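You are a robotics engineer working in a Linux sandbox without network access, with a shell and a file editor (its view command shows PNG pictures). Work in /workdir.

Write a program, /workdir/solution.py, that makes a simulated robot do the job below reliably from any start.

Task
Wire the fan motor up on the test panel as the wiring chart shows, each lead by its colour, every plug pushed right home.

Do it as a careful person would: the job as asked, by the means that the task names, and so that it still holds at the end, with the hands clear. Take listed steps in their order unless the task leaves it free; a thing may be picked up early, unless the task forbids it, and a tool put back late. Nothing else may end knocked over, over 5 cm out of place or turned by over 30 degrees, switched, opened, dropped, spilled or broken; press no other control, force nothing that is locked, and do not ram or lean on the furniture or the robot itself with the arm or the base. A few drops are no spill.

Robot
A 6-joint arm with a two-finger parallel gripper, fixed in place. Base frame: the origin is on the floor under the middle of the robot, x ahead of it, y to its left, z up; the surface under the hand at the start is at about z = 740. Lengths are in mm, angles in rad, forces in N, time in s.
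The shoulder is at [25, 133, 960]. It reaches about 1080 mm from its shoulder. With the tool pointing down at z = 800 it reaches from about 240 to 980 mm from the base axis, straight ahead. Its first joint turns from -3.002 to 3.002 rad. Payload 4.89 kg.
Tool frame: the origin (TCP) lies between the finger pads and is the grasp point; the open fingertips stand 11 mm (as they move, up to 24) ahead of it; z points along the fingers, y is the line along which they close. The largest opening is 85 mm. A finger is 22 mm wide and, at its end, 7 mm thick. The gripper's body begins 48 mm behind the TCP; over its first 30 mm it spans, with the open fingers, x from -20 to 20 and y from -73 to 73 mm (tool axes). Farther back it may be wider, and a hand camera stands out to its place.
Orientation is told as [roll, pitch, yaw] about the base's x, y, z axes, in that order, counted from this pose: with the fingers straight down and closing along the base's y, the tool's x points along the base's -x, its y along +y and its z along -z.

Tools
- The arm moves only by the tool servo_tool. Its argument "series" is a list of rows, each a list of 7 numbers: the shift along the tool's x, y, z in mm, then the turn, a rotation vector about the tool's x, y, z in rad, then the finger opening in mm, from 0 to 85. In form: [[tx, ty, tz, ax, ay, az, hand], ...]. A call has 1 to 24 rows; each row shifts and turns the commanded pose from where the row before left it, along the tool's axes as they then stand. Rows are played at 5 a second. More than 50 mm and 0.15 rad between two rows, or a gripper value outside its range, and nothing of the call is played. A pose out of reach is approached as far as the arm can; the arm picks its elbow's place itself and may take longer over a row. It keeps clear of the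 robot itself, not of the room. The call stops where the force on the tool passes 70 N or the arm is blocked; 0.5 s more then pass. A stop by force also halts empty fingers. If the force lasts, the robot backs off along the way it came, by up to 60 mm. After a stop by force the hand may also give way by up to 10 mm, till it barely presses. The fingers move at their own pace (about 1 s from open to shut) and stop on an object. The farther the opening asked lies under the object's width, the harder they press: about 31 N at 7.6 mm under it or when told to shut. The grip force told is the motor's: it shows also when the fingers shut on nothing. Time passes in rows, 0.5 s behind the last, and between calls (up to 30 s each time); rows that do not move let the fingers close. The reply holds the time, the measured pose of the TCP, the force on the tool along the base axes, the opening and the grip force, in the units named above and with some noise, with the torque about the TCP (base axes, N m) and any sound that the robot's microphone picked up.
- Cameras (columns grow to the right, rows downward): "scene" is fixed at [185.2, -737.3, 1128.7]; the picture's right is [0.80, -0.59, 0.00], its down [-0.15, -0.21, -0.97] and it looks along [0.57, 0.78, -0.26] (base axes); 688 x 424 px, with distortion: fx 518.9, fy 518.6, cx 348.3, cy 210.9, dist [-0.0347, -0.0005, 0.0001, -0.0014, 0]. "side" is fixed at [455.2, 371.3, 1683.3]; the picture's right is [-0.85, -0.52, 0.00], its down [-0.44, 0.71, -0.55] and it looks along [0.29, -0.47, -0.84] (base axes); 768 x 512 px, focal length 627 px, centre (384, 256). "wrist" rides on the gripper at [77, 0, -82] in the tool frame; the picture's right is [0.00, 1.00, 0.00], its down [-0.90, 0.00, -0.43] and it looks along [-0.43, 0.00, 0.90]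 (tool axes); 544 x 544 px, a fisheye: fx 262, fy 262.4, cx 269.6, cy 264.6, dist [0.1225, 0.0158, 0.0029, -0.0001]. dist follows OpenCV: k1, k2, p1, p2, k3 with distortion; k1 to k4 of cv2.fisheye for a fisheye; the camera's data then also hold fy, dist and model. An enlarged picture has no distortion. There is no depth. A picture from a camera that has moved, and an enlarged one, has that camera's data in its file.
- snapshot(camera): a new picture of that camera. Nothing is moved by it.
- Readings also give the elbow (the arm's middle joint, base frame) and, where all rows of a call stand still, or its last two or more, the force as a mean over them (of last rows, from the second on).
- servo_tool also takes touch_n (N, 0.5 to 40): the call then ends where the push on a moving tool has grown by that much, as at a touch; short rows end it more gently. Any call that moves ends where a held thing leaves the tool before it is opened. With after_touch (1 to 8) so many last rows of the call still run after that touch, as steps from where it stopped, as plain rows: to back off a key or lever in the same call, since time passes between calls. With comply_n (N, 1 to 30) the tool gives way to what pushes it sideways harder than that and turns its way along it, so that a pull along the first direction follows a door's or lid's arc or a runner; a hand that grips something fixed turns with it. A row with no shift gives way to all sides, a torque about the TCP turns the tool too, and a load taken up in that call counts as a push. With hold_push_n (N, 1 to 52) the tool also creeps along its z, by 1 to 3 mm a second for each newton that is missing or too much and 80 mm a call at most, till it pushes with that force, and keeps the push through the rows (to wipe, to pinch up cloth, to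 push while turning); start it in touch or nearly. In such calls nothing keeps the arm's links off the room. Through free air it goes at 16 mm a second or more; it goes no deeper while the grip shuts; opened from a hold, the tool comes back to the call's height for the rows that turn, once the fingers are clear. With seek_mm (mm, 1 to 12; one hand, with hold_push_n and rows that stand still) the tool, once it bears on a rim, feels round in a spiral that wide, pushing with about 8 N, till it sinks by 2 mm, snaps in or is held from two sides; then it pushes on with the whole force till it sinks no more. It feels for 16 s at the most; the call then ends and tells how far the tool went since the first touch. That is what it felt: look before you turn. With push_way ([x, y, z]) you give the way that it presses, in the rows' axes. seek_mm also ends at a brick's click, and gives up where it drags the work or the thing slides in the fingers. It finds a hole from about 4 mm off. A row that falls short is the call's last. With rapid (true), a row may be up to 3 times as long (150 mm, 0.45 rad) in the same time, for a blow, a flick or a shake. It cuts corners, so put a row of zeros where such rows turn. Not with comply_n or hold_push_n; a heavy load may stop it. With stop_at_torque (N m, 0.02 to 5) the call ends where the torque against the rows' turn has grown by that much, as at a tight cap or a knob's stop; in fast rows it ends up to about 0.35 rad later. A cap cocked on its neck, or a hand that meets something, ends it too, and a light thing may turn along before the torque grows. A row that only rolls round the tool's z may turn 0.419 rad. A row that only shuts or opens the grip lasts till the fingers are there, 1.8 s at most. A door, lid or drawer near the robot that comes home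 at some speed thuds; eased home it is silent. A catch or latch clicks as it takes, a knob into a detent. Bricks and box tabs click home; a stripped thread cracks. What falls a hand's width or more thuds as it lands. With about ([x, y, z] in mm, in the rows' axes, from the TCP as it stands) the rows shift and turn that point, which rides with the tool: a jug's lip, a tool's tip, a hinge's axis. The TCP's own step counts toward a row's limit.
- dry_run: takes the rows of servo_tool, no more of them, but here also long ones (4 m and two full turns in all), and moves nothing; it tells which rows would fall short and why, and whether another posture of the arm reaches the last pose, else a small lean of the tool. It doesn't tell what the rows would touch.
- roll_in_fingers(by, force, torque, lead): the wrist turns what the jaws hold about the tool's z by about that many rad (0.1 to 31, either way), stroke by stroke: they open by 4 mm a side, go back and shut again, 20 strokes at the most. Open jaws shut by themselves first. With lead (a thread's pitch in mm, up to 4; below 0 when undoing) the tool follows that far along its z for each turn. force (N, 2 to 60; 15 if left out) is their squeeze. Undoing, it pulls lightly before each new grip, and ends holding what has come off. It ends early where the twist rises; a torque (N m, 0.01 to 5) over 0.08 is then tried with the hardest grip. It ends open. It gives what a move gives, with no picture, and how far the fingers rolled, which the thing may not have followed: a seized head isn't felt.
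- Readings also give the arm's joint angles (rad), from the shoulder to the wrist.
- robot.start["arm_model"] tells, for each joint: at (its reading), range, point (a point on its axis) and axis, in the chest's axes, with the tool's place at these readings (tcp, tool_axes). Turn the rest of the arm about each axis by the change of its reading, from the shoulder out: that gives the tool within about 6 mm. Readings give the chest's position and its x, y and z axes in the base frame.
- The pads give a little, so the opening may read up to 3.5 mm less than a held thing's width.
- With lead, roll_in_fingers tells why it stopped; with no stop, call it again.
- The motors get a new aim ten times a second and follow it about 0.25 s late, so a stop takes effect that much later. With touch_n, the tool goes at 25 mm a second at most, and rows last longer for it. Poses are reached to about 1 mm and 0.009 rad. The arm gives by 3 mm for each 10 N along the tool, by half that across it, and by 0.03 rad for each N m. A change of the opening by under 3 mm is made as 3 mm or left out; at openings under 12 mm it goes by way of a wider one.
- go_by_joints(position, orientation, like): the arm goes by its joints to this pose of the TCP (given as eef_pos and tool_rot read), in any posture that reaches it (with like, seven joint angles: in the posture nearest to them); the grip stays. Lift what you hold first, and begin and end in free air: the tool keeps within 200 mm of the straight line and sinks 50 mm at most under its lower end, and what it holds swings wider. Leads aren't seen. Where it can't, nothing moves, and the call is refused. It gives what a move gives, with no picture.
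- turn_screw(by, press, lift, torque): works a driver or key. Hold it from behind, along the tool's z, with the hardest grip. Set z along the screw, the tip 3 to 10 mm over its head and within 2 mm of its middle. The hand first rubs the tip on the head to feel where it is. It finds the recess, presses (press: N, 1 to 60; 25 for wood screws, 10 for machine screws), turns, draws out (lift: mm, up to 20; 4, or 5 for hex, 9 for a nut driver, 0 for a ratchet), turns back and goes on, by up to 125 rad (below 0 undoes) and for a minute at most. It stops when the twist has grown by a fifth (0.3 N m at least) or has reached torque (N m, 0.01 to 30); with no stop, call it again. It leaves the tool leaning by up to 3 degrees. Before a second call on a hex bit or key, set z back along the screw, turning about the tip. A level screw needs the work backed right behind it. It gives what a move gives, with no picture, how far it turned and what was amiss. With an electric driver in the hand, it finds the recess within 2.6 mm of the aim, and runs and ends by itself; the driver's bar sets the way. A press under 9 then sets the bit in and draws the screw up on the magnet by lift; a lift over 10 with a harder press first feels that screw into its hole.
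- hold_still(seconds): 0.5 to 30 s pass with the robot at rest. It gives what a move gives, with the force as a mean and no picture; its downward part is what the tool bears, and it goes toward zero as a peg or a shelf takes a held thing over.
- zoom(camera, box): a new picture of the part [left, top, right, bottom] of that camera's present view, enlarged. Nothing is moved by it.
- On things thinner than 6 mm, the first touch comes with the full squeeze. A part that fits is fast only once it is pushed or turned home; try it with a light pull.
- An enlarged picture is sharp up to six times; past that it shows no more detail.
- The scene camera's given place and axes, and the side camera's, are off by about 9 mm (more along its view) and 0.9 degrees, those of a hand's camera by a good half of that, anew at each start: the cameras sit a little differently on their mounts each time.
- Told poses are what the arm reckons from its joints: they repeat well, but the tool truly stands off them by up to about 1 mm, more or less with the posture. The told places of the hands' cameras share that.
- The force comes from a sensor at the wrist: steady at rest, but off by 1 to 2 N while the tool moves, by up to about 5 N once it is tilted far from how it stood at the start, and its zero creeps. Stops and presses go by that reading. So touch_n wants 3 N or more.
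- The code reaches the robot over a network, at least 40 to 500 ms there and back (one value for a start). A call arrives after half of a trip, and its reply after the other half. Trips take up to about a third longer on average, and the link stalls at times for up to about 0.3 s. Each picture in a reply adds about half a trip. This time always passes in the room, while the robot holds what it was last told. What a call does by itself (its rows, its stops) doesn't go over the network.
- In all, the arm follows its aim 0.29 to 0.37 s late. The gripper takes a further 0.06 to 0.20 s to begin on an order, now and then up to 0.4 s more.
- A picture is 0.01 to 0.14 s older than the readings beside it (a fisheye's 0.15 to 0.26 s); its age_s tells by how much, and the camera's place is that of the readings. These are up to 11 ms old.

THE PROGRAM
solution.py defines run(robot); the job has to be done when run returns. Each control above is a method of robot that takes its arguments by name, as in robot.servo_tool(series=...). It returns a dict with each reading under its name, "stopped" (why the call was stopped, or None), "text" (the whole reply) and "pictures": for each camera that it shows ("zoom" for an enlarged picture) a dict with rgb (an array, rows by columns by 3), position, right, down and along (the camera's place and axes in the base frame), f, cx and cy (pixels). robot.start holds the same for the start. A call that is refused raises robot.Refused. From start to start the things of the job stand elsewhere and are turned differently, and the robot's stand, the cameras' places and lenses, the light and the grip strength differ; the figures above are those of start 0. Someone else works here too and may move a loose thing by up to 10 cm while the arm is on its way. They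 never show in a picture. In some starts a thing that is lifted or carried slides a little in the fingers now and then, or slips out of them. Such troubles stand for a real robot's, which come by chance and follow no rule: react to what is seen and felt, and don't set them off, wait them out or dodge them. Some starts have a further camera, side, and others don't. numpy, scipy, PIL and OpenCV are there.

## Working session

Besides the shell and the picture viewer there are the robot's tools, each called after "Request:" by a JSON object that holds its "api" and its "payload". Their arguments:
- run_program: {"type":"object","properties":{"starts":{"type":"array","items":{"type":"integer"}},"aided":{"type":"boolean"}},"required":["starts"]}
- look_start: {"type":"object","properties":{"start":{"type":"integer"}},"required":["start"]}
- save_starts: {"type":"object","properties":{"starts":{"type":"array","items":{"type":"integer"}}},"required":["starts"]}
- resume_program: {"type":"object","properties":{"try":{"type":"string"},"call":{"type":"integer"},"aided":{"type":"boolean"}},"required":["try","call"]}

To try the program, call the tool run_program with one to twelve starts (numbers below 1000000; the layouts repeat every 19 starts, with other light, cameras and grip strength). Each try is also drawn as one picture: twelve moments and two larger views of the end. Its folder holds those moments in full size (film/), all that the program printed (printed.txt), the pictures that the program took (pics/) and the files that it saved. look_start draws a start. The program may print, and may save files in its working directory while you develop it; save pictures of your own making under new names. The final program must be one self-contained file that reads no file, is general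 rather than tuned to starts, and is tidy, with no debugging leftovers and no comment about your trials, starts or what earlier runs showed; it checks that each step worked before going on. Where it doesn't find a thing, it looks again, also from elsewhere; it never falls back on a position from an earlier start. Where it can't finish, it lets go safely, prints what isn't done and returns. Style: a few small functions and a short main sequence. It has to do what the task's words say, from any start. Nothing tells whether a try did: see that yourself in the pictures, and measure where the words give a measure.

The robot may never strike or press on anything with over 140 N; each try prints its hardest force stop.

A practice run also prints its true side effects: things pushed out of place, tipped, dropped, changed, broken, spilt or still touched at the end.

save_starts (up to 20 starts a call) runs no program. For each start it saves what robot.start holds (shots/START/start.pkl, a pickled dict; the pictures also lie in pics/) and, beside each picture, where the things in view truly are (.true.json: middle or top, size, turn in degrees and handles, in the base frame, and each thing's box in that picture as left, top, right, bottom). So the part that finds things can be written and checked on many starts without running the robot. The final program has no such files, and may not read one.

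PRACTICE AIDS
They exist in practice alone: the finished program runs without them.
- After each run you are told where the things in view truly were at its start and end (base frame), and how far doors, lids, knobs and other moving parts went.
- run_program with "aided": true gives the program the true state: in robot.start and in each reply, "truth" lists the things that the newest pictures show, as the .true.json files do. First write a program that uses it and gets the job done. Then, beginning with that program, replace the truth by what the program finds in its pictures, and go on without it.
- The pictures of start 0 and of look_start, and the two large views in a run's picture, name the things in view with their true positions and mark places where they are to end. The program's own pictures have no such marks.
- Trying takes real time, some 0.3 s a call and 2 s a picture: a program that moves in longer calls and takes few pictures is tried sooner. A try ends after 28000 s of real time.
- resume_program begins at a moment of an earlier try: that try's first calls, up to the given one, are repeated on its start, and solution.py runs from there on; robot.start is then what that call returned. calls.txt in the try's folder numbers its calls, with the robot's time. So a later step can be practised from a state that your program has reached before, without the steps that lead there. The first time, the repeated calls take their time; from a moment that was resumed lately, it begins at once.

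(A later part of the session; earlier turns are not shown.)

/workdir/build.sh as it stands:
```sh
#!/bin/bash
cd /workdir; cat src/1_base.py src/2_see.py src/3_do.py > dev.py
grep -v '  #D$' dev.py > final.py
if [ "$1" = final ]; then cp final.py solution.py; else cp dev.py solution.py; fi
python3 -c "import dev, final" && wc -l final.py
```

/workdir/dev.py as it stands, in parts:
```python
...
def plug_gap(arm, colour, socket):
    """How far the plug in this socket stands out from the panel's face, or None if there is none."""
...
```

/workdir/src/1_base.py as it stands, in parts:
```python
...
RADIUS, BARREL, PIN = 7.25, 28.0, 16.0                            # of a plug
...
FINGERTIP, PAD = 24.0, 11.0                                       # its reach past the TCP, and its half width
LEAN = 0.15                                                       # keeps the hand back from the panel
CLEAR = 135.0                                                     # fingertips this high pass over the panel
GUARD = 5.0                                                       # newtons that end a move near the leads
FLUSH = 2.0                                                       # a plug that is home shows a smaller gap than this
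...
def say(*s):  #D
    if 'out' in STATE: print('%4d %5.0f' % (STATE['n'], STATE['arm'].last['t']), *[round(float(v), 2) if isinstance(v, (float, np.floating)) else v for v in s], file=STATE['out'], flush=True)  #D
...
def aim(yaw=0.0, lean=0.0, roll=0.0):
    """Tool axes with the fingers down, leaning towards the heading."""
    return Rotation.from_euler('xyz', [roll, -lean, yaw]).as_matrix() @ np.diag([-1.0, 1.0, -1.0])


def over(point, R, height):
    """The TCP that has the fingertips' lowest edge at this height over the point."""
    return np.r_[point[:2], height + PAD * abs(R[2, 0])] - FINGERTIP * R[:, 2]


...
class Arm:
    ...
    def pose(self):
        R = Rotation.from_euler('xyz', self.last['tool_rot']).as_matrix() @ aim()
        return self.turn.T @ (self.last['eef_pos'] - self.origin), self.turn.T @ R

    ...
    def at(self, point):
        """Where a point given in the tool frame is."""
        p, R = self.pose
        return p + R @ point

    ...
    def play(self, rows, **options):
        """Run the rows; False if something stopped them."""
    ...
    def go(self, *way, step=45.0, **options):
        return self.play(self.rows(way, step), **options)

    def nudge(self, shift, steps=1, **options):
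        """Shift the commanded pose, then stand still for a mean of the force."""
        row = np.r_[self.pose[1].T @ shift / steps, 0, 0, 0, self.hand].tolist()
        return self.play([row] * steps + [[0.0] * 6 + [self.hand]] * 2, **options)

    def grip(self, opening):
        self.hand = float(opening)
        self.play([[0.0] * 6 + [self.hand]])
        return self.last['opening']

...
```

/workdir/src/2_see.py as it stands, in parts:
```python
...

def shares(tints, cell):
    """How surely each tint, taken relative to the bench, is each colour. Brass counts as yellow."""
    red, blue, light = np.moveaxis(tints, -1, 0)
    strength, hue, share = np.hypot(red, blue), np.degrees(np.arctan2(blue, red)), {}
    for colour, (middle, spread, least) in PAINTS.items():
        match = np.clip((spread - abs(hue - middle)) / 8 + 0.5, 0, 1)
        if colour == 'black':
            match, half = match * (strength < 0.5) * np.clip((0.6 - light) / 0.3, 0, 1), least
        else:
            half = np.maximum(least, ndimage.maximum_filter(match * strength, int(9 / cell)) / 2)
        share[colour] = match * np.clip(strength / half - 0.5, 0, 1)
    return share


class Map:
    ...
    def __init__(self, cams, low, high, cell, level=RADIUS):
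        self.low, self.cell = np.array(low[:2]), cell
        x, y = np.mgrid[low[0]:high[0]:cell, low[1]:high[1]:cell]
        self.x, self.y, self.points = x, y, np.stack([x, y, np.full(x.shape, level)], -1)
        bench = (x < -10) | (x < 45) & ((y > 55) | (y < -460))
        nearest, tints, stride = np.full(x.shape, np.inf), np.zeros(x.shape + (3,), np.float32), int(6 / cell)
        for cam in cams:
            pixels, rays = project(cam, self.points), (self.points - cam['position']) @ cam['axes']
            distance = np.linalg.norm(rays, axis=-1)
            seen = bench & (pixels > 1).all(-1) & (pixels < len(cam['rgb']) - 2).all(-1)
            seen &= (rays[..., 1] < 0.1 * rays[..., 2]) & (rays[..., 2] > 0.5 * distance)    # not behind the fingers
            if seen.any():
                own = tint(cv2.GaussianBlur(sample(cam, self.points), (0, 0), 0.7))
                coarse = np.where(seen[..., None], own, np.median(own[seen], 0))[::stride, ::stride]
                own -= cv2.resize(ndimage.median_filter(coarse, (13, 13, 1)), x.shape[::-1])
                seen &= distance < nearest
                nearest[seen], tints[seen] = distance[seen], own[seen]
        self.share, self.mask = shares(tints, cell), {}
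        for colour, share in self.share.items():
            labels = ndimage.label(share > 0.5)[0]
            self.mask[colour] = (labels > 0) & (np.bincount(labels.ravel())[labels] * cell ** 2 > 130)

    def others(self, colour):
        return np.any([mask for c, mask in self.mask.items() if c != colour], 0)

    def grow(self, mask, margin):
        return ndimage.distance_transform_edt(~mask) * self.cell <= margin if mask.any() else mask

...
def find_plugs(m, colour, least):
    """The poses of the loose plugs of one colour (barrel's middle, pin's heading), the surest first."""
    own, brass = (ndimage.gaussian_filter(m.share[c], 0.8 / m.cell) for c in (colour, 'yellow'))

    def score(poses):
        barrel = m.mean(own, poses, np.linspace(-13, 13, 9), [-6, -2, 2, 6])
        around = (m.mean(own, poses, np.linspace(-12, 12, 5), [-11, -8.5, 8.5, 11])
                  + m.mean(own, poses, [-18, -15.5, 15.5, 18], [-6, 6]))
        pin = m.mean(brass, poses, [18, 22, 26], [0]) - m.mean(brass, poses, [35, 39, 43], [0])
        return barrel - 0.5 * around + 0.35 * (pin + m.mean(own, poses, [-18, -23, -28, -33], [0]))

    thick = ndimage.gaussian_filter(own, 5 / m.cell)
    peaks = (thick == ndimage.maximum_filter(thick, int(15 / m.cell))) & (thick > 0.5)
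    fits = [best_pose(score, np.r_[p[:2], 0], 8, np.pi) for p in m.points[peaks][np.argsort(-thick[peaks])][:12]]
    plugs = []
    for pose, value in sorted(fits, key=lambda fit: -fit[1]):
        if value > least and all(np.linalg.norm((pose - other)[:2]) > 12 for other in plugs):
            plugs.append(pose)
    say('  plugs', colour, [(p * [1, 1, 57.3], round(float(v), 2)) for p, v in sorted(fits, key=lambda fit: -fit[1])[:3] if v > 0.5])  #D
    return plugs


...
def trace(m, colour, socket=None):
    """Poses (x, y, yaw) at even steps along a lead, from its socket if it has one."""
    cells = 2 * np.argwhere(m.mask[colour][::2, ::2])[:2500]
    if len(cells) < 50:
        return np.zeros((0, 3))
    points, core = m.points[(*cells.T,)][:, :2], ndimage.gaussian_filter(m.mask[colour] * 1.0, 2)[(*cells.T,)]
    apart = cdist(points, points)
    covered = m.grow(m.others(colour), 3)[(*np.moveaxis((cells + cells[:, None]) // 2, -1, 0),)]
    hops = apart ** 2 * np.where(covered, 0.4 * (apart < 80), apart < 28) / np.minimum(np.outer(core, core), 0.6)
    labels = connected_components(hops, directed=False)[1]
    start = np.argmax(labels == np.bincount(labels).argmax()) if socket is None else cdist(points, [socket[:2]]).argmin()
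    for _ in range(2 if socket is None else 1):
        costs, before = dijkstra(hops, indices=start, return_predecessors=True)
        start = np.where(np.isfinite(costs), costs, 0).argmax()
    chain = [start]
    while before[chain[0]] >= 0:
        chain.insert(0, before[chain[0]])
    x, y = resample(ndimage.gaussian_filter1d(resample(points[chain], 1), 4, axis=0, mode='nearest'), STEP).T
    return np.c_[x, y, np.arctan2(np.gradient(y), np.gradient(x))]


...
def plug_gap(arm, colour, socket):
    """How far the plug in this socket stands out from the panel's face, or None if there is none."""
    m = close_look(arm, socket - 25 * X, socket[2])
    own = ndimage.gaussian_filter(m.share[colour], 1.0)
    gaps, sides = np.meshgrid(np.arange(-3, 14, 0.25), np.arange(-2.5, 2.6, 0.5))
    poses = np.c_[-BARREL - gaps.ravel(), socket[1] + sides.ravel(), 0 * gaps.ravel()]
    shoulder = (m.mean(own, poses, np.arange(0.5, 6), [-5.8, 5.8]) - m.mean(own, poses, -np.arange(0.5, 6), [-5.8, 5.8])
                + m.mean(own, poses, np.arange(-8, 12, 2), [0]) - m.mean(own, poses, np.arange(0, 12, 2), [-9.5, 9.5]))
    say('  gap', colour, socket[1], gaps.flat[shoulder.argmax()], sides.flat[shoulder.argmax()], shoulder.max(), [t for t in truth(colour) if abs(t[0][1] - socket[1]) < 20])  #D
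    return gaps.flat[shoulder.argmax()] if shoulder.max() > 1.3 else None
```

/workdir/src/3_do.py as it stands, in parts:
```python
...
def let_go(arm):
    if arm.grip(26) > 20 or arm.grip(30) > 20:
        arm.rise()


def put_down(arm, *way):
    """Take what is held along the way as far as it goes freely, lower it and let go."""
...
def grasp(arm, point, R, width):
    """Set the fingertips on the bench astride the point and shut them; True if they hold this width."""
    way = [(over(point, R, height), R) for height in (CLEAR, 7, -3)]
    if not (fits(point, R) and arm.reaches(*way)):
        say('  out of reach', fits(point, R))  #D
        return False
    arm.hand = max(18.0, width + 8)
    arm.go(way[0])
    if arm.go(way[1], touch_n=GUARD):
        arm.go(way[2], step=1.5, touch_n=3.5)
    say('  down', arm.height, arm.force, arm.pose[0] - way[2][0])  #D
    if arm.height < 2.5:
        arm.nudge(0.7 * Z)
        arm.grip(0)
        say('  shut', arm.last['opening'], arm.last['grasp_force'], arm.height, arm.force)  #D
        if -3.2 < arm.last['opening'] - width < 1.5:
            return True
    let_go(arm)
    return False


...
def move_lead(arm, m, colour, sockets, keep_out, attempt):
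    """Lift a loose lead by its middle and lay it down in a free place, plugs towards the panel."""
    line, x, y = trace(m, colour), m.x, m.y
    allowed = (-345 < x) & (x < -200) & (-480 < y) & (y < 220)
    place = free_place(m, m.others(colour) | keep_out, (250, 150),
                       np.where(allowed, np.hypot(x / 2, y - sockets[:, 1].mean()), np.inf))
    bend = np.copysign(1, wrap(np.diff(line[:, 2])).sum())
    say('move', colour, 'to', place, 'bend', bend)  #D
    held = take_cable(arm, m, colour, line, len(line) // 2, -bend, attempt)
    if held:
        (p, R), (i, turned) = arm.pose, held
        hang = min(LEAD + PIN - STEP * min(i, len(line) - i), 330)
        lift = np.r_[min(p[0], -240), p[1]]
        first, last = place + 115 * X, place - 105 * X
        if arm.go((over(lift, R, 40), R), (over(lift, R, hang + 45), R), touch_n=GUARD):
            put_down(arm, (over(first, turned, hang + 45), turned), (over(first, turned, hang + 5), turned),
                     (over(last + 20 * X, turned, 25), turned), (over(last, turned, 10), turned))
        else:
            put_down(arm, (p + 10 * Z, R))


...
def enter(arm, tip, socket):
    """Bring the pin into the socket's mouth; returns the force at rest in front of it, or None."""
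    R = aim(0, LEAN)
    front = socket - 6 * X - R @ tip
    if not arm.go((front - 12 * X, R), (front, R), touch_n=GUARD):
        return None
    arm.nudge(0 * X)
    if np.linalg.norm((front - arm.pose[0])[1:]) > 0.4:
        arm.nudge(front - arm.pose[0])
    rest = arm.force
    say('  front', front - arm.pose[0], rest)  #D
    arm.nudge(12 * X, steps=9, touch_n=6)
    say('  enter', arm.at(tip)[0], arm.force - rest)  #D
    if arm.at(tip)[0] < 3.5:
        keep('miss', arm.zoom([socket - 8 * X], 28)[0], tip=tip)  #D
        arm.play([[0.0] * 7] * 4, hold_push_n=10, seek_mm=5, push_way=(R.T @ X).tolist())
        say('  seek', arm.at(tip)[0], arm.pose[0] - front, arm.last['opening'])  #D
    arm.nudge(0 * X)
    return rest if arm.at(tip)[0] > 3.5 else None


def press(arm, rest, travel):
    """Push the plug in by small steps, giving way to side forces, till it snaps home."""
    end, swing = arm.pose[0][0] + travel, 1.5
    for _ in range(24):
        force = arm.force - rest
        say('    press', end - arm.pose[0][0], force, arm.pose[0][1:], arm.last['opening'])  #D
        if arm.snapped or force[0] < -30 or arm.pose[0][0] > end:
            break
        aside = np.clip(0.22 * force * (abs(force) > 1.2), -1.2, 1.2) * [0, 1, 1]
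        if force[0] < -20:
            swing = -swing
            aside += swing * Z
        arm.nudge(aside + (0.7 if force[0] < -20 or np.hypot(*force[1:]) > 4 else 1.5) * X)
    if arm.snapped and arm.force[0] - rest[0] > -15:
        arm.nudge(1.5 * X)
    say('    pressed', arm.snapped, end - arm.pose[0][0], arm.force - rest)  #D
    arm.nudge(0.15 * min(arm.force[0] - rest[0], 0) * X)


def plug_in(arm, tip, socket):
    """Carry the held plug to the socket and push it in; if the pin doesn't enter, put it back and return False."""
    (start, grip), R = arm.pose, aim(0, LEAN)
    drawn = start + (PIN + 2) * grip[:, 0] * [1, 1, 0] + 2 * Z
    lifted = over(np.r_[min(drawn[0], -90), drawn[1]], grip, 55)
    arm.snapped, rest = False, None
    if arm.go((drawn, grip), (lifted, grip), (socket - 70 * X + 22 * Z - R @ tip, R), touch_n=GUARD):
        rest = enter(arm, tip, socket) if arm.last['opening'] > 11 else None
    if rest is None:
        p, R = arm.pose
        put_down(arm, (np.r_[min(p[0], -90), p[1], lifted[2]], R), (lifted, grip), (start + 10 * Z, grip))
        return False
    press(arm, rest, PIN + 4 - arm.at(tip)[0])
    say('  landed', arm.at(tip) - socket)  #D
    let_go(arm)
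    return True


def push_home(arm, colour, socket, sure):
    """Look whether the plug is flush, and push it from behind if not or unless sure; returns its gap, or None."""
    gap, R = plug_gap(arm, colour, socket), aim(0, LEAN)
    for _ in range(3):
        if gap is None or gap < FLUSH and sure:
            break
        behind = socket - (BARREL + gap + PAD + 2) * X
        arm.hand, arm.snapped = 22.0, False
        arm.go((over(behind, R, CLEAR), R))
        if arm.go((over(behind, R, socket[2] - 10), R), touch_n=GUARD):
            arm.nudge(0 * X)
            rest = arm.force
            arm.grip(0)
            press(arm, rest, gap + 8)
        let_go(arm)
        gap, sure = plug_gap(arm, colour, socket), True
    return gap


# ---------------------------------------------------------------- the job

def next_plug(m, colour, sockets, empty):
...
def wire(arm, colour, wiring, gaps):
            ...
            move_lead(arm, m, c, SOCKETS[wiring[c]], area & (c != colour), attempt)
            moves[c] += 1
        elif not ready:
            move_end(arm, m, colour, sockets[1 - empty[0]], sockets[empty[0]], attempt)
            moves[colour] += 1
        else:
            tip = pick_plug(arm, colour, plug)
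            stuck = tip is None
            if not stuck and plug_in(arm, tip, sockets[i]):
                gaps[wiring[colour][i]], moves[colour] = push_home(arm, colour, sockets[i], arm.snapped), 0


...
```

View /workdir/tmp/a.png

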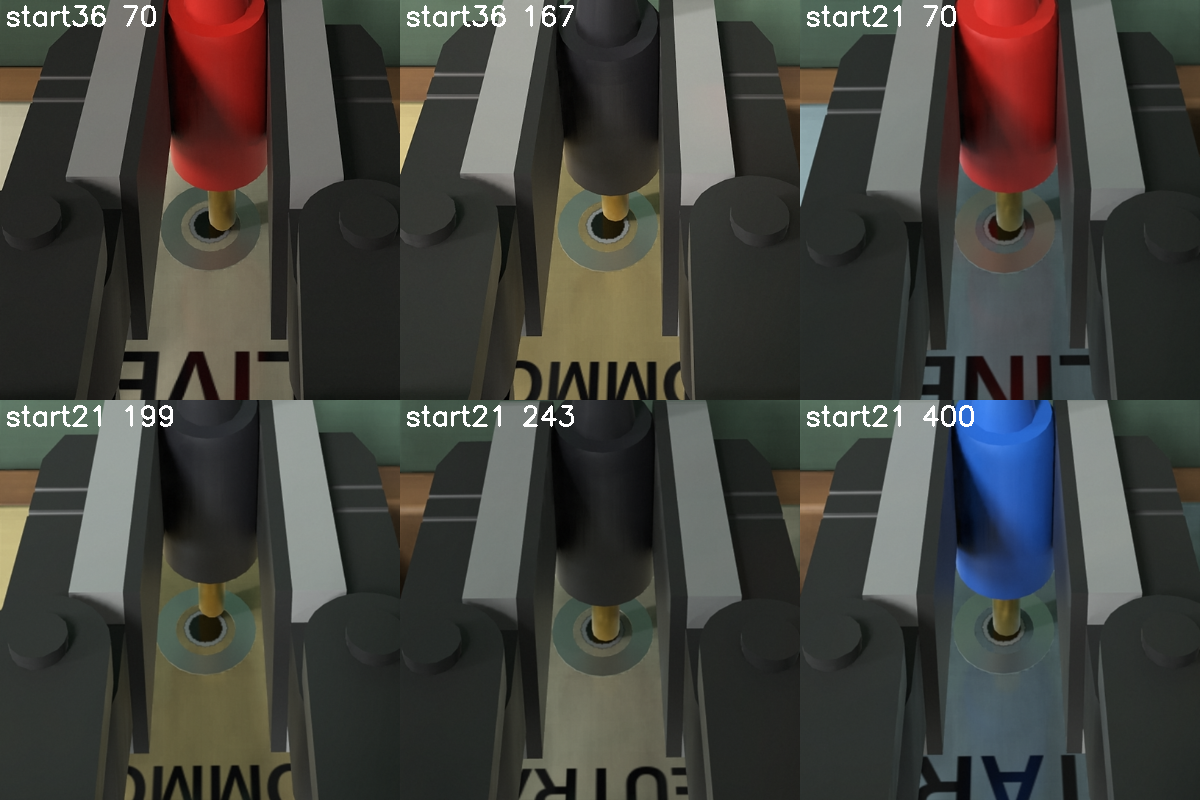

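```bash
cd /workdir; python3 - <<'EOF'
s=open('src/2_see.py').read()
s=s.replace("def shares(tints, cell):\n    \"\"\"How surely each tint, taken relative to the bench, is each colour. Brass counts as yellow.\"\"\"",
"def shares(tints, blur):\n    \"\"\"How surely each tint, taken relative to the bench, is each colour. Brass counts as yellow.\n\n    Edges that are blurred over this many cells are set where the colour has half its strength.\n    \"\"\"")
s=s.replace("match * strength, int(9 / cell))","match * strength, blur)")
s=s.replace("shares(tints, cell), {}","shares(tints, int(9 * cell)), {}")
s=s.replace('''    def grow(self''','''    def solid(self, colour):
        """The colour's share with the highlights on it filled in."""
        return ndimage.gaussian_filter(ndimage.grey_closing(self.share[colour], int(5 / self.cell) | 1), 0.7 / self.cell)

    def grow(self''')
s=s.replace("own, brass = (ndimage.gaussian_filter(m.share[c], 0.8 / m.cell) for c in (colour, 'yellow'))","own, brass = m.solid(colour), m.solid('yellow')")
s=s.replace("    own = ndimage.gaussian_filter(m.share[colour], 1.0)\n","    own = m.solid(colour)\n")
a=s.index("    apart = cdist(points, points)"); b=s.index("    labels = connected_components")
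s=s[:a]+'''    apart, cover = cdist(points, points), m.grow(m.others(colour), 3)
    covered = np.all([cover[(*((k * cells.T[:, None] + (4 - k) * cells.T[..., None]) // 4),)] for k in (1, 2, 3)], 0)
    price = np.select([apart < 3, covered & (apart < 80), apart < 28], [1, 0.5, 10])
    hops = price * apart ** 2 / np.minimum(np.outer(core, core), 0.6)
'''+s[b:]
open('src/2_see.py','w').write(s)
s=open('src/3_do.py').read()
s=s.replace("        arm.nudge(0.7 * Z)\n","")
s=s.replace('''        lift = np.r_[min(p[0], -240), p[1]]
''','''        clear, lift = np.r_[min(p[0], -240), p[1]], np.r_[-250, np.clip(p[1], -400, 200)]
''').replace("arm.go((over(lift, R, 40), R), (over(lift","arm.go((over(clear, R, 40), R), (over(lift")
a=s.index("    say('  enter'"); b=s.index("def press(")
s=s[:a]+'''    say('  enter', arm.at(tip)[0], arm.force - rest)  #D
    enough = min(arm.at(tip)[0] + 2, 7)
    arm.play([[0.0] * 7] * 4, hold_push_n=10, seek_mm=5, push_way=(R.T @ X).tolist())
    say('  seek', arm.at(tip)[0], arm.pose[0] - front, arm.last['opening'])  #D
    arm.nudge(0 * X)
    return rest if arm.at(tip)[0] > enough else None


'''+s[b:]
a=s.index("def plug_in("); b=s.index("def push_home(")
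s=s[:a]+'''def plug_in(arm, tip, socket):
    """Carry the held plug to the socket and push it in, or put it back if its pin doesn't enter."""
    (start, grip), R = arm.pose, aim(0, LEAN)
    drawn = start + (PIN + 2) * grip[:, 0] * [1, 1, 0] + 2 * Z
    lifted = over(np.r_[min(drawn[0], -90), drawn[1]], grip, 55)
    arm.snapped, rest = False, None
    if arm.go((drawn, grip), (lifted, grip), (socket - 70 * X + 22 * Z - R @ tip, R), touch_n=GUARD):
        rest = enter(arm, tip, socket) if arm.last['opening'] > 11 else None
    if rest is None:
        p, R = arm.pose
        back = np.r_[min(p[0], -90), p[1:]]
        put_down(arm, (back, R), (np.r_[back[:2], lifted[2]], R), (lifted, grip), (start + 10 * Z, grip))
    else:
        press(arm, rest, PIN + 4 - arm.at(tip)[0])
        say('  landed', arm.at(tip) - socket)  #D
        let_go(arm)


'''+s[b:]
s=s.replace('''            if not stuck and plug_in(arm, tip, sockets[i]):
''','''            if not stuck:
                plug_in(arm, tip, sockets[i])
''')
open('src/3_do.py','w').write(s)
EOF
./build.sh; python3 -m tmp.t8 runs/013_start30 runs/013_start36 | cut -c1-100 | grep -E 'yellow|black'; python3 -m tmp.t5 010_start19:99 010_start21:99 010_start35:99 013_start30:290,298,368,592 013_start36:152 | cut -c1-150;  python3 -m tmp.t7 runs/010_* | cut -c1-220
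```

```text
751 final.py
plug 199 black along -6.3 across 0.1 yaw 0.8 [1.48] True
gap 225 black -2.0 0.0 1.67 [array([  -7.3, -283.8,   36.7])]
plug 236 black along -5.5 across 1.2 yaw 0.6 [1.5] True
gap 262 black -1.0 0.0 1.69 [array([ -7.3, -49.8,  36.7])]
plug 341 yellow along -5.8 across 0.6 yaw 0.4 [1.62] True
plug 371 yellow along -5.0 across -0.5 yaw 0.2 [1.56] False
plug 404 yellow along -3.9 across 2.0 yaw -0.2 [1.6] True
gap 432 yellow -1.0 0.0 1.82 [array([  -8.2, -329.8,   36.7])]
plug 443 yellow along -2.1 across 1.1 yaw 0.4 [1.6] True
gap 470 yellow 13.0 0.0 1.06 [array([ -23.3, -156.8,    7.7])]
plug 502 yellow along -1.6 across 2.1 yaw 0.4 [1.6] True
gap 529 yellow -0.5 0.0 1.83 [array([  -8.3, -164.8,   36.7])]
gap 653 black -1.0 0.0 1.74 [array([ -7.3, -49.8,  36.7])]
gap 656 black -1.0 0.0 1.69 [array([  -8.3, -283.8,   36.7])]
gap 659 yellow -0.5 0.0 1.83 [array([  -8.3, -164.8,   36.7])]
gap 662 yellow -1.0 0.0 1.82 [array([  -8.2, -329.8,   36.7])]
plug 155 black along -3.8 across 1.7 yaw 0.6 [1.54, 1.21] True
gap 198 black -1.5 0.0 1.69 [array([  -9.8, -285. ,   36.2])]
plug 209 black along -4.9 across 0.1 yaw 0.6 [1.53, 0.83] True
gap 238 black -1.0 0.0 1.76 [array([-10. , -51. ,  36.2])]
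plug 269 yellow along -4.3 across 1.2 yaw 0.0 [1.6] True
gap 296 yellow -0.5 0.0 1.83 [array([  -9.9, -166. ,   36.2])]
plug 307 yellow along -4.8 across 1.6 yaw 0.6 [1.6] True
gap 334 yellow -0.5 0.0 1.83 [array([  -9.8, -331. ,   36.2])]
gap 441 black -1.0 0.0 1.71 [array([-10. , -51. ,  36.2])]
gap 444 black -1.0 0.0 1.71 [array([  -9.8, -285. ,   36.2])]
gap 447 yellow -0.5 0.0 1.83 [array([  -9.9, -166. ,   36.2])]
gap 450 yellow -0.5 0.0 1.83 [array([  -9.8, -331. ,   36.2])]
010_start19 33
   red 89 [(62, 'black', np.True_)]
   yellow 94 []
   blue 90 []
   black 89 [(54, 'red', np.False_)]
010_start21 33
   red 90 [(46, 'blue', np.True_)]
   yellow 93 [(26, 'black', np.True_), (48, 'black', np.False_)]
   blue 90 [(15, 'red', np.False_)]
   black 89 [(11, 'yellow', np.False_), (31, 'yellow', np.True_)]
010_start35 33
   red 90 [(28, 'blue', np.False_), (33, 'blue', np.True_), (60, 'black', np.False_)]
   yellow 95 []
   blue 91 [(32, 'red', np.True_), (37, 'red', np.False_)]
   black 90 [(43, 'red', np.True_)]
013_start30 290
   red 83 [(58, 'black', np.True_)]
   yellow 86 []
   blue 88 []
   black 83 [(53, 'red', np.False_)]
013_start30 298
   red 83 [(58, 'black', np.True_)]
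   yellow 94 []
   blue 90 []
   black 83 [(54, 'red', np.False_)]
013_start30 368
   red 83 [(58, 'black', np.True_)]
   yellow 36 []
   blue 89 []
   black 83 [(54, 'red', np.False_)]
013_start30 592
   red 83 [(59, 'black', np.True_)]
   yellow 83 [(54, 'black', np.False_), (58, 'blue', np.True_)]
   blue 87 [(26, 'yellow', np.False_), (29, 'black', np.False_)]
   black 83 [(35, 'yellow', np.True_), (39, 'blue', np.True_), (54, 'red', np.False_)]
013_start36 152
   red 83 []
   yellow 52 []
   blue 92 []
   black 49 []
010_start19 33 red 1.54@(-104,-148) 1.53@(-104,-276) | yel 1.36@(-69,-407) 1.24@(-28,-516) | blu 1.49@(-119,25) 1.47@(-52,-69) | bla 1.54@(-75,-218) 1.52@(-51,-332)
010_start21 33 red 1.49@(-43,-123) 1.48@(-44,-7) | yel 1.28@(-67,-401) 1.19@(-135,-495) | blu 1.55@(-164,-58) 1.52@(-198,52) | bla 1.51@(-110,-219) 1.46@(-103,-336)
010_start24 33 red 1.54@(-109,-153) 1.50@(-76,-48) | yel 1.39@(-117,-365) 1.37@(-145,-477) | blu 1.03@(0,131) 0.85@(-3,254) 0.83@(-48,149) | bla 1.54@(-56,-98) 1.53@(-106,-212)
010_start26 33 red 1.52@(-122,-147) 1.47@(-126,-263) | yel 1.27@(-68,-433) 1.21@(-49,-547) | blu 1.38@(-135,40) 1.27@(-82,144) 0.82@(-128,164) | bla 1.44@(-52,-208) 1.35@(-55,-324)
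010_start27 33 red 1.54@(-110,-127) 1.48@(-61,-22) | yel 1.46@(-131,-385) 1.46@(-163,-274) | blu 1.57@(-202,-75) 1.54@(-188,40) | bla 1.55@(-82,-298) 1.50@(-54,-411)
010_start30 33 red 1.54@(-90,-140) 1.53@(-133,-31) | yel 1.32@(-78,-430) 1.26@(-69,-546) | blu 1.47@(-76,-35) 1.44@(-93,79) | bla 1.56@(-61,-89) 1.47@(-73,-203)
010_start32 54 red 1.57@(-134,-168) 1.56@(-86,-264) | yel 1.44@(-86,-363) 1.37@(-105,-477) | blu 1.47@(-114,27) 1.47@(-183,121) | bla 1.54@(-95,-211) 1.52@(-105,-329)
010_start35 33 red 1.48@(-79,-47) 1.46@(-117,-154) | yel 1.29@(-58,-385) 1.27@(-75,-499) | blu 1.43@(-70,61) 1.41@(-124,162) | bla 1.51@(-59,-92) 1.47@(-82,-206)
010_start36 33 red 1.55@(-115,-147) 1.54@(-67,-252) | yel 1.45@(-131,-427) 1.30@(-61,-519) 1.07@(-239,-513) | blu 1.32@(-18,208) 1.19@(-6,92) | bla 1.53@(-47,-206) 1.47@(-68,-333)
010_start37 33 red 1.47@(-63,-50) 1.45@(-100,-160) | yel 1.38@(-89,-289) 1.29@(-56,-400) | blu 1.44@(-138,35) 1.33@(-104,146) | bla 1.39@(-89,-113) 1.24@(-124,-223)
```

```bash
cd /workdir; python3 - <<'EOF'
s=open('src/3_do.py').read()
a=s.index("def push_home("); b=s.index("# ---------------------------------------------------------------- the job")
s=s[:a]+'''def push_home(arm, colour, socket, sure):
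    """Look whether the plug is flush, and push it from behind if not or unless sure; returns its gap, or None."""
    gap, R = plug_gap(arm, colour, socket), aim(0, LEAN)
    for _ in range(3):
        if gap is None or gap < FLUSH and sure:
            break
        behind = socket - (BARREL + gap + PAD + 2) * X
        arm.hand, arm.snapped = 22.0, False
        arm.go((over(behind, R, CLEAR), R))
        arm.go((over(behind, R, socket[2] - 10), R), touch_n=GUARD)
        arm.nudge(0 * X)
        rest = arm.force
        found = arm.height < socket[2] and arm.grip(0) > 1
        if found:
            press(arm, rest, gap + 8)
        let_go(arm)
        gap, sure = plug_gap(arm, colour, socket) if found else None, True
    return gap


'''+s[b:]
open('src/3_do.py','w').write(s)
EOF
./build.sh
cat > tmp/brief.sh <<'EOF'
#!/bin/bash
for r in "$@"; do echo "--- $r"; grep -E 'adjust|== |move |end to|enter|seek|pressed|landed| gap |out of reach|!  ?[a-z]|False$' $r/notes.txt | grep -v -E 'the force on the tool changed|it sank and bears|! snap $' | sed -E 's/\[\(array.*\] (True|False)$/\1/; s/\(array\(//g' | cut -c1-130; done
EOF
cat > tmp/sum.py <<'EOF'
import sys,re
for r in sys.argv[1:]:
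    out=[]; fin=[]
    for l in open(r+'/notes.txt'):
        w=l.split(); n=w[0]; t=' '.join(w[2:])
        if t.startswith('adjust'): out.append('cal%s'%w[-1])
        elif t.startswith('== final'): out.append('\n  FINAL')
        elif t.startswith('=='): out.append(('\n  '+w[3] if w[4]=='0' else '')+' |'+n)
        elif t.startswith('move end'): out.append('END')
        elif t.startswith('move'): out.append('mv-'+w[3][:3])
        elif t.startswith('cable spots') and t.endswith('[]'): out.append('NOSPOT')
        elif t.startswith('cable') and t.endswith('False'): out.append('x')
        elif t.startswith('shut'): out.append('g'+w[3])
        elif t.startswith('out of'): out.append('REACH')
        elif t.startswith('truth') and not t.endswith('True'): out.append('NOTFREE')
        elif t.startswith('enter'): out.append('e%.0f'%float(w[3]))
        elif t.startswith('seek'): out.append('s%.0f'%float(w[3]))
        elif t.startswith('pressed'): out.append('ok' if w[3]=='True' else 'NOSNAP')
        elif t.startswith('gap'): out.append('(%s)'%w[5] if float(w[7])>1.3 else '(NONE)')
        elif t.startswith('!'):
            h=re.match(r'! (.*?) ?(stopped.*)?$',t); a,b=h.group(1),h.group(2) or ''
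            if a and a!='snap': out.append(a.upper())
            if b and 'force on the tool changed' not in b and 'it sank and' not in b: out.append('SLIP' if 'left the tool' in b else '<'+b[:60]+'>')
    print(r,' '.join(out))
EOF
```

```text
752 final.py
```

Request:
{"api": "run_program", "payload": {"starts": [38,39,41,42,44,45,46,47], "aided": true}}

```text
start 38: the program ran to its end; ended at 936 s after 427 calls; force stops 0; side effects: none; picture: runs/014_start38/film.png
truly, at the start (base frame, mm): red test lead middle [645.0, -66.0, 744.0]; red plug middle [757.0, -4.0, 747.0], turned -91.0 degrees; red plug middle [757.0, -132.0, 747.0], turned -93.0 degrees; yellow test lead middle [708.0, -357.0, 743.0]; yellow plug middle [792.0, -262.0, 747.0], turned -69.0 degrees; yellow plug middle [834.0, -371.0, 747.0], turned -69.0 degrees; blue test lead middle [682.0, 60.0, 743.0]; blue plug middle [741.0, 171.0, 747.0], turned -57.0 degrees; blue plug middle [807.0, 77.0, 747.0], turned -54.0 degrees; black test lead middle [688.0, -154.0, 744.0]; black plug middle [786.0, -73.0, 747.0], turned -78.0 degrees; black plug middle [810.0, -187.0, 747.0], turned -78.0 degrees
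truly, at the end (base frame, mm): red test lead middle [739.0, 87.0, 757.0]; red plug middle [849.0, 145.0, 776.0], turned -90.0 degrees; red plug middle [849.0, 26.0, 776.0], turned -90.0 degrees; yellow test lead middle [742.0, -101.0, 758.0]; yellow plug middle [849.0, -20.0, 776.0], turned -90.0 degrees; yellow plug middle [849.0, -185.0, 776.0], turned -90.0 degrees; blue test lead middle [741.0, -148.0, 759.0]; blue plug middle [849.0, -66.0, 776.0], turned -90.0 degrees; blue plug middle [849.0, -231.0, 776.0], turned -90.0 degrees; black test lead middle [751.0, -21.0, 760.0]; black plug middle [849.0, 95.0, 776.0], turned -90.0 degrees; black plug middle [849.0, -139.0, 776.0], turned -90.0 degrees; wiring chart middle [1014.0, 105.0, 873.0], turned -90.0 degrees

start 39: the program ran to its end; ended at 739 s after 413 calls; force stops 0; side effects: none; picture: runs/014_start39/film.png
truly, at the start (base frame, mm): red test lead middle [586.0, 192.0, 743.0]; red plug middle [701.0, 246.0, 747.0], turned -92.0 degrees; red plug middle [696.0, 130.0, 747.0], turned -92.0 degrees; yellow test lead middle [488.0, -51.0, 743.0]; yellow plug middle [590.0, 23.0, 747.0], turned -81.0 degrees; yellow plug middle [608.0, -91.0, 747.0], turned -81.0 degrees; blue test lead middle [509.0, 385.0, 743.0]; blue plug middle [632.0, 415.0, 747.0], turned -103.0 degrees; blue plug middle [605.0, 302.0, 747.0], turned -103.0 degrees; black test lead middle [587.0, 47.0, 743.0]; black plug middle [705.0, 91.0, 747.0], turned -97.0 degrees; black plug middle [692.0, -24.0, 747.0], turned -97.0 degrees
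truly, at the end (base frame, mm): red test lead middle [639.0, 234.0, 757.0]; red plug middle [749.0, 295.0, 776.0], turned -90.0 degrees; red plug middle [749.0, 176.0, 776.0], turned -90.0 degrees; yellow test lead middle [642.0, 50.0, 757.0]; yellow plug middle [749.0, 130.0, 776.0], turned -90.0 degrees; yellow plug middle [749.0, -35.0, 776.0], turned -90.0 degrees; blue test lead middle [642.0, 1.0, 758.0]; blue plug middle [749.0, 84.0, 776.0], turned -90.0 degrees; blue plug middle [749.0, -81.0, 776.0], turned -90.0 degrees; black test lead middle [651.0, 129.0, 759.0]; black plug middle [749.0, 245.0, 776.0], turned -90.0 degrees; black plug middle [749.0, 11.0, 776.0], turned -90.0 degrees; wiring chart middle [915.0, 267.0, 873.0], turned -91.0 degrees

start 41: the program ran to its end; ended at 638 s after 378 calls; force stops 0; side effects: none; picture: runs/014_start41/film.png
truly, at the start (base frame, mm): red test lead middle [551.0, 136.0, 743.0]; red plug middle [643.0, 223.0, 747.0], turned -74.0 degrees; red plug middle [675.0, 111.0, 747.0], turned -74.0 degrees; yellow test lead middle [615.0, -247.0, 743.0]; yellow plug middle [715.0, -170.0, 747.0], turned -80.0 degrees; yellow plug middle [735.0, -285.0, 747.0], turned -80.0 degrees; blue test lead middle [616.0, 409.0, 743.0]; blue plug middle [742.0, 401.0, 747.0], turned -121.0 degrees; blue plug middle [683.0, 301.0, 747.0], turned -121.0 degrees; black test lead middle [551.0, -49.0, 743.0]; black plug middle [623.0, 55.0, 747.0], turned -62.0 degrees; black plug middle [678.0, -47.0, 747.0], turned -62.0 degrees
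truly, at the end (base frame, mm): red test lead middle [639.0, 185.0, 757.0]; red plug middle [749.0, 245.0, 776.0], turned -91.0 degrees; red plug middle [749.0, 126.0, 776.0], turned -90.0 degrees; yellow test lead middle [642.0, -3.0, 757.0]; yellow plug middle [749.0, 80.0, 776.0], turned -90.0 degrees; yellow plug middle [749.0, -85.0, 776.0], turned -90.0 degrees; blue test lead middle [642.0, -46.0, 759.0]; blue plug middle [749.0, 34.0, 776.0], turned -90.0 degrees; blue plug middle [749.0, -131.0, 776.0], turned -91.0 degrees; black test lead middle [651.0, 79.0, 759.0]; black plug middle [749.0, 195.0, 776.0], turned -90.0 degrees; black plug middle [749.0, -39.0, 776.0], turned -90.0 degrees; wiring chart middle [914.0, 205.0, 873.0], turned -90.0 degrees

start 42: the program ran to its end; ended at 820 s after 416 calls; force stops 0; side effects: none; picture: runs/014_start42/film.png
truly, at the start (base frame, mm): red test lead middle [613.0, 140.0, 743.0]; red plug middle [732.0, 182.0, 747.0], turned -98.0 degrees; red plug middle [717.0, 67.0, 747.0], turned -98.0 degrees; yellow test lead middle [610.0, -207.0, 743.0]; yellow plug middle [735.0, -186.0, 747.0], turned -108.0 degrees; yellow plug middle [699.0, -296.0, 747.0], turned -108.0 degrees; blue test lead middle [677.0, 281.0, 743.0]; blue plug middle [753.0, 382.0, 747.0], turned -64.0 degrees; blue plug middle [803.0, 277.0, 747.0], turned -64.0 degrees; black test lead middle [629.0, -82.0, 743.0]; black plug middle [722.0, 3.0, 747.0], turned -75.0 degrees; black plug middle [752.0, -109.0, 747.0], turned -75.0 degrees
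truly, at the end (base frame, mm): red test lead middle [689.0, 135.0, 757.0]; red plug middle [799.0, 195.0, 776.0], turned -90.0 degrees; red plug middle [799.0, 76.0, 776.0], turned -90.0 degrees; yellow test lead middle [692.0, -52.0, 758.0]; yellow plug middle [799.0, 30.0, 776.0], turned -90.0 degrees; yellow plug middle [799.0, -135.0, 776.0], turned -90.0 degrees; blue test lead middle [692.0, -97.0, 759.0]; blue plug middle [799.0, -16.0, 776.0], turned -90.0 degrees; blue plug middle [799.0, -181.0, 776.0], turned -90.0 degrees; black test lead middle [701.0, 29.0, 759.0]; black plug middle [799.0, 145.0, 776.0], turned -90.0 degrees; black plug middle [799.0, -89.0, 776.0], turned -90.0 degrees; wiring chart middle [962.0, 197.0, 873.0], turned -90.0 degrees

start 44: the program ran to its end; ended at 804 s after 419 calls; force stops 0; side effects: none; picture: runs/014_start44/film.png
truly, at the start (base frame, mm): red test lead middle [570.0, 68.0, 743.0]; red plug middle [628.0, 180.0, 747.0], turned -55.0 degrees; red plug middle [695.0, 85.0, 747.0], turned -55.0 degrees; yellow test lead middle [616.0, -293.0, 743.0]; yellow plug middle [679.0, -186.0, 747.0], turned -55.0 degrees; yellow plug middle [745.0, -281.0, 747.0], turned -55.0 degrees; blue test lead middle [523.0, 310.0, 743.0]; blue plug middle [635.0, 368.0, 747.0], turned -90.0 degrees; blue plug middle [635.0, 252.0, 747.0], turned -90.0 degrees; black test lead middle [567.0, -19.0, 744.0]; black plug middle [684.0, 20.0, 747.0], turned -99.0 degrees; black plug middle [672.0, -96.0, 747.0], turned -100.0 degrees
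truly, at the end (base frame, mm): red test lead middle [639.0, 187.0, 758.0]; red plug middle [749.0, 245.0, 776.0], turned -90.0 degrees; red plug middle [749.0, 126.0, 776.0], turned -90.0 degrees; yellow test lead middle [644.0, 7.0, 758.0]; yellow plug middle [749.0, 80.0, 776.0], turned -90.0 degrees; yellow plug middle [749.0, -85.0, 776.0], turned -90.0 degrees; blue test lead middle [642.0, -48.0, 758.0]; blue plug middle [749.0, 34.0, 776.0], turned -90.0 degrees; blue plug middle [749.0, -131.0, 776.0], turned -90.0 degrees; black test lead middle [651.0, 79.0, 759.0]; black plug middle [749.0, 195.0, 776.0], turned -90.0 degrees; black plug middle [749.0, -39.0, 776.0], turned -90.0 degrees; wiring chart middle [914.0, 205.0, 873.0], turned -90.0 degrees

start 45: the program ran to its end; ended at 834 s after 430 calls; force stops 0; side effects: none; picture: runs/014_start45/film.png
truly, at the start (base frame, mm): red test lead middle [625.0, -6.0, 744.0]; red plug middle [739.0, 47.0, 747.0], turned -92.0 degrees; red plug middle [735.0, -69.0, 747.0], turned -93.0 degrees; yellow test lead middle [693.0, -315.0, 743.0]; yellow plug middle [793.0, -239.0, 747.0], turned -80.0 degrees; yellow plug middle [813.0, -353.0, 747.0], turned -80.0 degrees; blue test lead middle [652.0, 336.0, 743.0]; blue plug middle [779.0, 337.0, 747.0], turned -117.0 degrees; blue plug middle [726.0, 234.0, 747.0], turned -117.0 degrees; black test lead middle [695.0, -68.0, 743.0]; black plug middle [809.0, -14.0, 747.0], turned -92.0 degrees; black plug middle [805.0, -130.0, 747.0], turned -92.0 degrees
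truly, at the end (base frame, mm): red test lead middle [739.0, 137.0, 757.0]; red plug middle [849.0, 195.0, 776.0], turned -90.0 degrees; red plug middle [849.0, 76.0, 776.0], turned -90.0 degrees; yellow test lead middle [742.0, -53.0, 758.0]; yellow plug middle [849.0, 30.0, 776.0], turned -90.0 degrees; yellow plug middle [849.0, -135.0, 776.0], turned -90.0 degrees; blue test lead middle [742.0, -99.0, 759.0]; blue plug middle [849.0, -16.0, 776.0], turned -90.0 degrees; blue plug middle [849.0, -181.0, 776.0], turned -90.0 degrees; black test lead middle [751.0, 28.0, 760.0]; black plug middle [849.0, 145.0, 776.0], turned -90.0 degrees; black plug middle [849.0, -89.0, 776.0], turned -90.0 degrees; wiring chart middle [1013.0, 163.0, 873.0], turned -88.0 degrees

start 46: the program ran to its end; ended at 921 s after 440 calls; force stops 0; side effects: none; picture: runs/014_start46/film.png
truly, at the start (base frame, mm): red test lead middle [570.0, 174.0, 743.0]; red plug middle [699.0, 221.0, 747.0], turned -115.0 degrees; red plug middle [650.0, 116.0, 747.0], turned -115.0 degrees; yellow test lead middle [505.0, -115.0, 744.0]; yellow plug middle [597.0, -29.0, 747.0], turned -74.0 degrees; yellow plug middle [629.0, -141.0, 747.0], turned -75.0 degrees; blue test lead middle [454.0, 241.0, 743.0]; blue plug middle [573.0, 285.0, 747.0], turned -97.0 degrees; blue plug middle [559.0, 170.0, 747.0], turned -97.0 degrees; black test lead middle [584.0, -136.0, 743.0]; black plug middle [679.0, -53.0, 747.0], turned -76.0 degrees; black plug middle [707.0, -165.0, 747.0], turned -76.0 degrees
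truly, at the end (base frame, mm): red test lead middle [654.0, 147.0, 758.0]; red plug middle [749.0, 245.0, 776.0], turned -90.0 degrees; red plug middle [749.0, 126.0, 776.0], turned -90.0 degrees; yellow test lead middle [642.0, -2.0, 757.0]; yellow plug middle [749.0, 80.0, 776.0], turned -90.0 degrees; yellow plug middle [749.0, -85.0, 776.0], turned -90.0 degrees; blue test lead middle [641.0, -49.0, 758.0]; blue plug middle [749.0, 34.0, 776.0], turned -90.0 degrees; blue plug middle [749.0, -131.0, 776.0], turned -90.0 degrees; black test lead middle [652.0, 79.0, 759.0]; black plug middle [749.0, 195.0, 776.0], turned -90.0 degrees; black plug middle [749.0, -39.0, 776.0], turned -90.0 degrees; wiring chart middle [919.0, 199.0, 873.0], turned -90.0 degrees

start 47: the program ran to its end; ended at 825 s after 417 calls; force stops 0; side effects: none; picture: runs/014_start47/film.png
truly, at the start (base frame, mm): red test lead middle [538.0, 169.0, 743.0]; red plug middle [663.0, 184.0, 747.0], turned -111.0 degrees; red plug middle [622.0, 75.0, 747.0], turned -111.0 degrees; yellow test lead middle [504.0, -223.0, 743.0]; yellow plug middle [571.0, -116.0, 747.0], turned -59.0 degrees; yellow plug middle [630.0, -216.0, 747.0], turned -59.0 degrees; blue test lead middle [667.0, 449.0, 743.0]; blue plug middle [794.0, 459.0, 747.0], turned -113.0 degrees; blue plug middle [748.0, 352.0, 747.0], turned -113.0 degrees; black test lead middle [564.0, -43.0, 743.0]; black plug middle [681.0, 5.0, 747.0], turned -95.0 degrees; black plug middle [671.0, -111.0, 747.0], turned -95.0 degrees
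truly, at the end (base frame, mm): red test lead middle [639.0, 185.0, 757.0]; red plug middle [749.0, 245.0, 776.0], turned -90.0 degrees; red plug middle [749.0, 126.0, 776.0], turned -90.0 degrees; yellow test lead middle [643.0, -1.0, 757.0]; yellow plug middle [749.0, 80.0, 776.0], turned -90.0 degrees; yellow plug middle [749.0, -85.0, 776.0], turned -90.0 degrees; blue test lead middle [642.0, -48.0, 759.0]; blue plug middle [749.0, 34.0, 776.0], turned -91.0 degrees; blue plug middle [749.0, -131.0, 776.0], turned -90.0 degrees; black test lead middle [651.0, 79.0, 759.0]; black plug middle [749.0, 195.0, 776.0], turned -90.0 degrees; black plug middle [749.0, -39.0, 776.0], turned -90.0 degrees; wiring chart middle [914.0, 205.0, 873.0], turned -90.0 degrees
```

```bash
cd /workdir; python3 tmp/sum.py runs/014_*
```

```text
runs/014_start38 cal0.13 
  red |25 mv-bla g2.9  |46 mv-blu g3.6  |66 g13.9 e5 s12 ok (-0.5)  |100 g13.9 e3 s11 ok (-0.5) 
  black |134 mv-bla g3.6  |155 g13.9 e5 s12 ok (-1.0)  |190 g13.9 e5 s11 ok (-0.5) 
  yellow |223 mv-yel g3.1  |244 g13.9 e4 s11 ok (-0.5)  |279 g13.9 e4 s10 ok (-0.5) 
  blue |312 mv-blu g3.6  |332 g13.9 e5 s12 ok (-0.5)  |366 g13.9 e2 s11 ok (-0.5) 
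  FINAL (-0.5) (-0.5) (-0.5) (-0.5) (-0.5) (-0.5) (-0.5) (-0.5)
runs/014_start39 cal0.11 
  red |25 mv-blu g3.2  |46 g14.0 e5 s12 ok (-0.5)  |80 g14.0 e5 s11 ok (-0.5) 
  black |115 mv-yel g3.2  |136 g14.0 e4 s11 ok (-1.5)  |171 g14.0 e-0 s11 ok (-1.0) 
  yellow |206 mv-yel g3.2  |227 g14.0 e5 s12 ok (-0.5)  |263 g14.0 e-1 s10 ok (-1.0) 
  blue |297 mv-blu g3.2  |318 g14.0 e5 s12 ok (-0.5)  |353 g14.0 e5 s11 ok (-0.5) 
  FINAL (-0.5) (-0.5) (-1.0) (-1.5) (-0.5) (-0.5) (-1.0) (-1.0)
runs/014_start41 cal0.15 
  red |25 g13.9 e3 s11 ok (-1.0)  |58 g13.9 e5 s11 ok (-0.5) 
  black |93 g13.9 e3 s11 ok (-2.0)  |129 g13.9 e1 s10 ok (-1.5) 
  yellow |165 mv-yel g3.2  |186 g13.9 e3 s12 ok (-1.0)  |226 g13.9 e2 s10 ok (-1.0) 
  blue |261 mv-blu g3.2  |281 g13.9 e5 s12 ok (-1.0)  |316 g13.9 e5 s12 ok (-1.5) 
  FINAL (-0.5) (-1.0) (-1.5) (-2.0) (-1.0) (-1.5) (-1.0) (-1.0)
runs/014_start42 cal0.14 
  red |25 mv-blu g3.1  |45 g13.9 e4 s12 ok (-0.5)  |80 g13.9 e2 s11 ok (-0.5) 
  black |115 mv-yel g3.1  |136 g13.9 e5 s12 ok (-1.5)  |171 g13.9 e1 s11 ok (-1.0) 
  yellow |205 mv-yel g3.1  |226 g13.9 e3 s11 ok (-0.5)  |264 g13.9 e4 s12 ok (-1.0) 
  blue |299 mv-blu g3.1  |320 g13.9 e4 s11 ok (-0.5)  |355 g13.9 e5 s11 ok (-1.0) 
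  FINAL (-0.5) (-0.5) (-1.0) (-1.5) (-0.5) (-1.0) (-1.0) (-1.0)
runs/014_start44 cal0.15 
  red |25 mv-red g3.6  |46 mv-blu g3.2  |67 g14.0 e5 s12 ok (-0.5)  |103 g14.0 e4 s12 ok (-1.0) 
  black |138 g14.0 e5 s12 ok (-1.5)  |174 g14.0 e5 s11 ok (-1.0) 
  yellow |208 mv-yel REACH g3.6  |232 g14.0 e5 s12 ok (-1.0)  |266 g14.0 e5 s12 ok (-1.0) 
  blue |300 mv-blu g3.2  |321 g14.0 e2 s12 ok (-1.5)  |356 g14.0 e3 s11 ok (-1.0) 
  FINAL (-1.0) (-1.0) (-1.0) (-1.5) (-1.0) (-1.0) (-1.0) (-1.0)
runs/014_start45 cal0.13 
  red |25 mv-red g3.6  |46 g14.1 e6 s12 ok (-1.0)  |80 mv-blu g3.6  |100 g14.1 e5 s12 ok (-1.0) 
  black |133 g14.1 e6 s12 ok (-1.5)  |166 g14.1 e5 s11 ok (-1.5) 
  yellow |201 mv-blu g3.6  |222 mv-yel g3.6  |243 g14.1 e5 s13 ok (-1.0)  |276 g14.1 e4 s13 ok (-1.0) 
  blue |312 mv-blu g3.6  |333 g14.1 e5 s13 ok (-1.0)  |368 g14.1 e5 s13 ok (-1.0) 
  FINAL (-1.0) (-1.0) (-1.5) (-1.5) (-1.0) (-1.0) (-1.0) (-1.0)
runs/014_start46 cal0.17 
  red |25 mv-blu g3.2  |46 g14.0 e3 s12 ok (-0.5)  |81 g14.0 e5 s11 ok (-0.5) 
  black |116 mv-yel g3.2  |137 mv-bla g3.2  |158 g14.0 e4 s12 ok (-1.5)  |193 g14.0 e5 s11 ok (-1.0) 
  yellow |228 mv-yel g2.8  |249 g14.0 e5 s12 ok (-0.5)  |284 g14.0 e5 s12 ok (-0.5) 
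  blue |319 mv-blu g3.2  |340 g14.0 e4 s12 ok (-0.5)  |375 g14.0 e3 s12 ok (-0.5) 
  FINAL (-0.5) (-0.5) (-1.0) (-1.0) (-0.5) (-0.5) (-0.5) (-0.5)
runs/014_start47 cal0.12 
  red |25 g14.0 e5 s12 ok (-0.5)  |58 g14.0 e5 s12 ok (-0.5) 
  black |93 mv-yel g3.2  |114 g14.0 e3 s11 ok (-1.0)  |147 g14.0 e5 s11 ok (-1.0) 
  yellow |182 mv-yel g3.2  |203 g14.0 e5 s12 ok (-0.5)  |237 g14.0 e5 s12 ok (-0.5) 
  blue |272 mv-blu g3.2  |293 g14.0 e0 s2 (NONE)  |322 g14.0 e5 s11 ok (-0.5)  |356 g14.0 e5 s12 ok (-0.5) 
  FINAL (-0.5) (-0.5) (-1.0) (-1.5) (0.0) (-0.5) (0.0) (-0.5)
```

```bash
cd /workdir; awk '$1>=293 && $1<=335' runs/014_start47/notes.txt | cut -c1-220; grep -B3 -A3 'out of reach' runs/014_start44/notes.txt | cut -c1-200
```

```text
 293   588 == blue 1 [0, 1]
 301   592   plugs blue [(array([-228.4, -260.3,   -8.8]), 1.58), (array([-254. , -343. ,    1.2]), 1.58)]
 301   592   stretch 256.04 1
 304   598   plugs blue [(array([-254.4, -343. ,    1.2]), 1.62)]
 304   598   truth [(array([-223.1, -261.1,    7.7]), -9.0, 90), (array([-249.1, -343.2,    7.7]), 1.0, 90)] True
 308   606      !  stopped in row 7: the force on the tool changed by as much as was asked; the commanded pos
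 308   608   down 0.51 [0.4 0.2 0.2] [-0.4 -0.2  3.5]
 309   610   shut 14.0 41.0 0.71 [ 0.1 -0.3  0.7]
 312   626   front [0.6 0.2 0.2] [0.1 0.1 0.2]
 313   626      !  stopped in row 8: the force on the tool changed by as much as was asked; the commanded pos
 313   628   enter 0.16 [-0.8 -0.1 -0.1]
 314   646   seek 1.74 [8.  5.2 0.4] 13.2
 322   668   gap blue -376.0 -3.0 -2.5 0.0 []
 322   668 == blue 2 [0, 1]
 330   673   plugs blue [(array([-251.2, -344.3,    2.4]), 1.48), (array([-216.6, -244.3,    1.2]), 1.38)]
 330   673   stretch 253.49 1
 333   680   plugs blue [(array([-251.4, -345.1,    2.4]), 1.62)]
 333   680   truth [(array([-211.1, -245.1,    7.7]), 2.0, 90), (array([-246.1, -345.2,    7.7]), 2.0, 90)] True
 216   399 move yellow to [-286. -248.    0.] bend -1.0
 216   399   cable spots 90 45 [48, 49, 50, 61, 62, 63, 64, 65, 66, 67, 68, 69]
 219   406   cable 48 [-206.6 -552.9  105. ] [-207.3 -554.9  106. ] 0.81 True
 219   406   out of reach False
 222   409   cable 63 [-179.  -488.2   40.8] [-175.6 -490.2   38.3] 0.77 True
 226   418      !  stopped in row 7: the force on the tool changed by as much as was asked; the commanded pos
 226   420   down -0.36 [-0.4 -0.5  0.5] [ 0.1 -0.1  2.7]
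```

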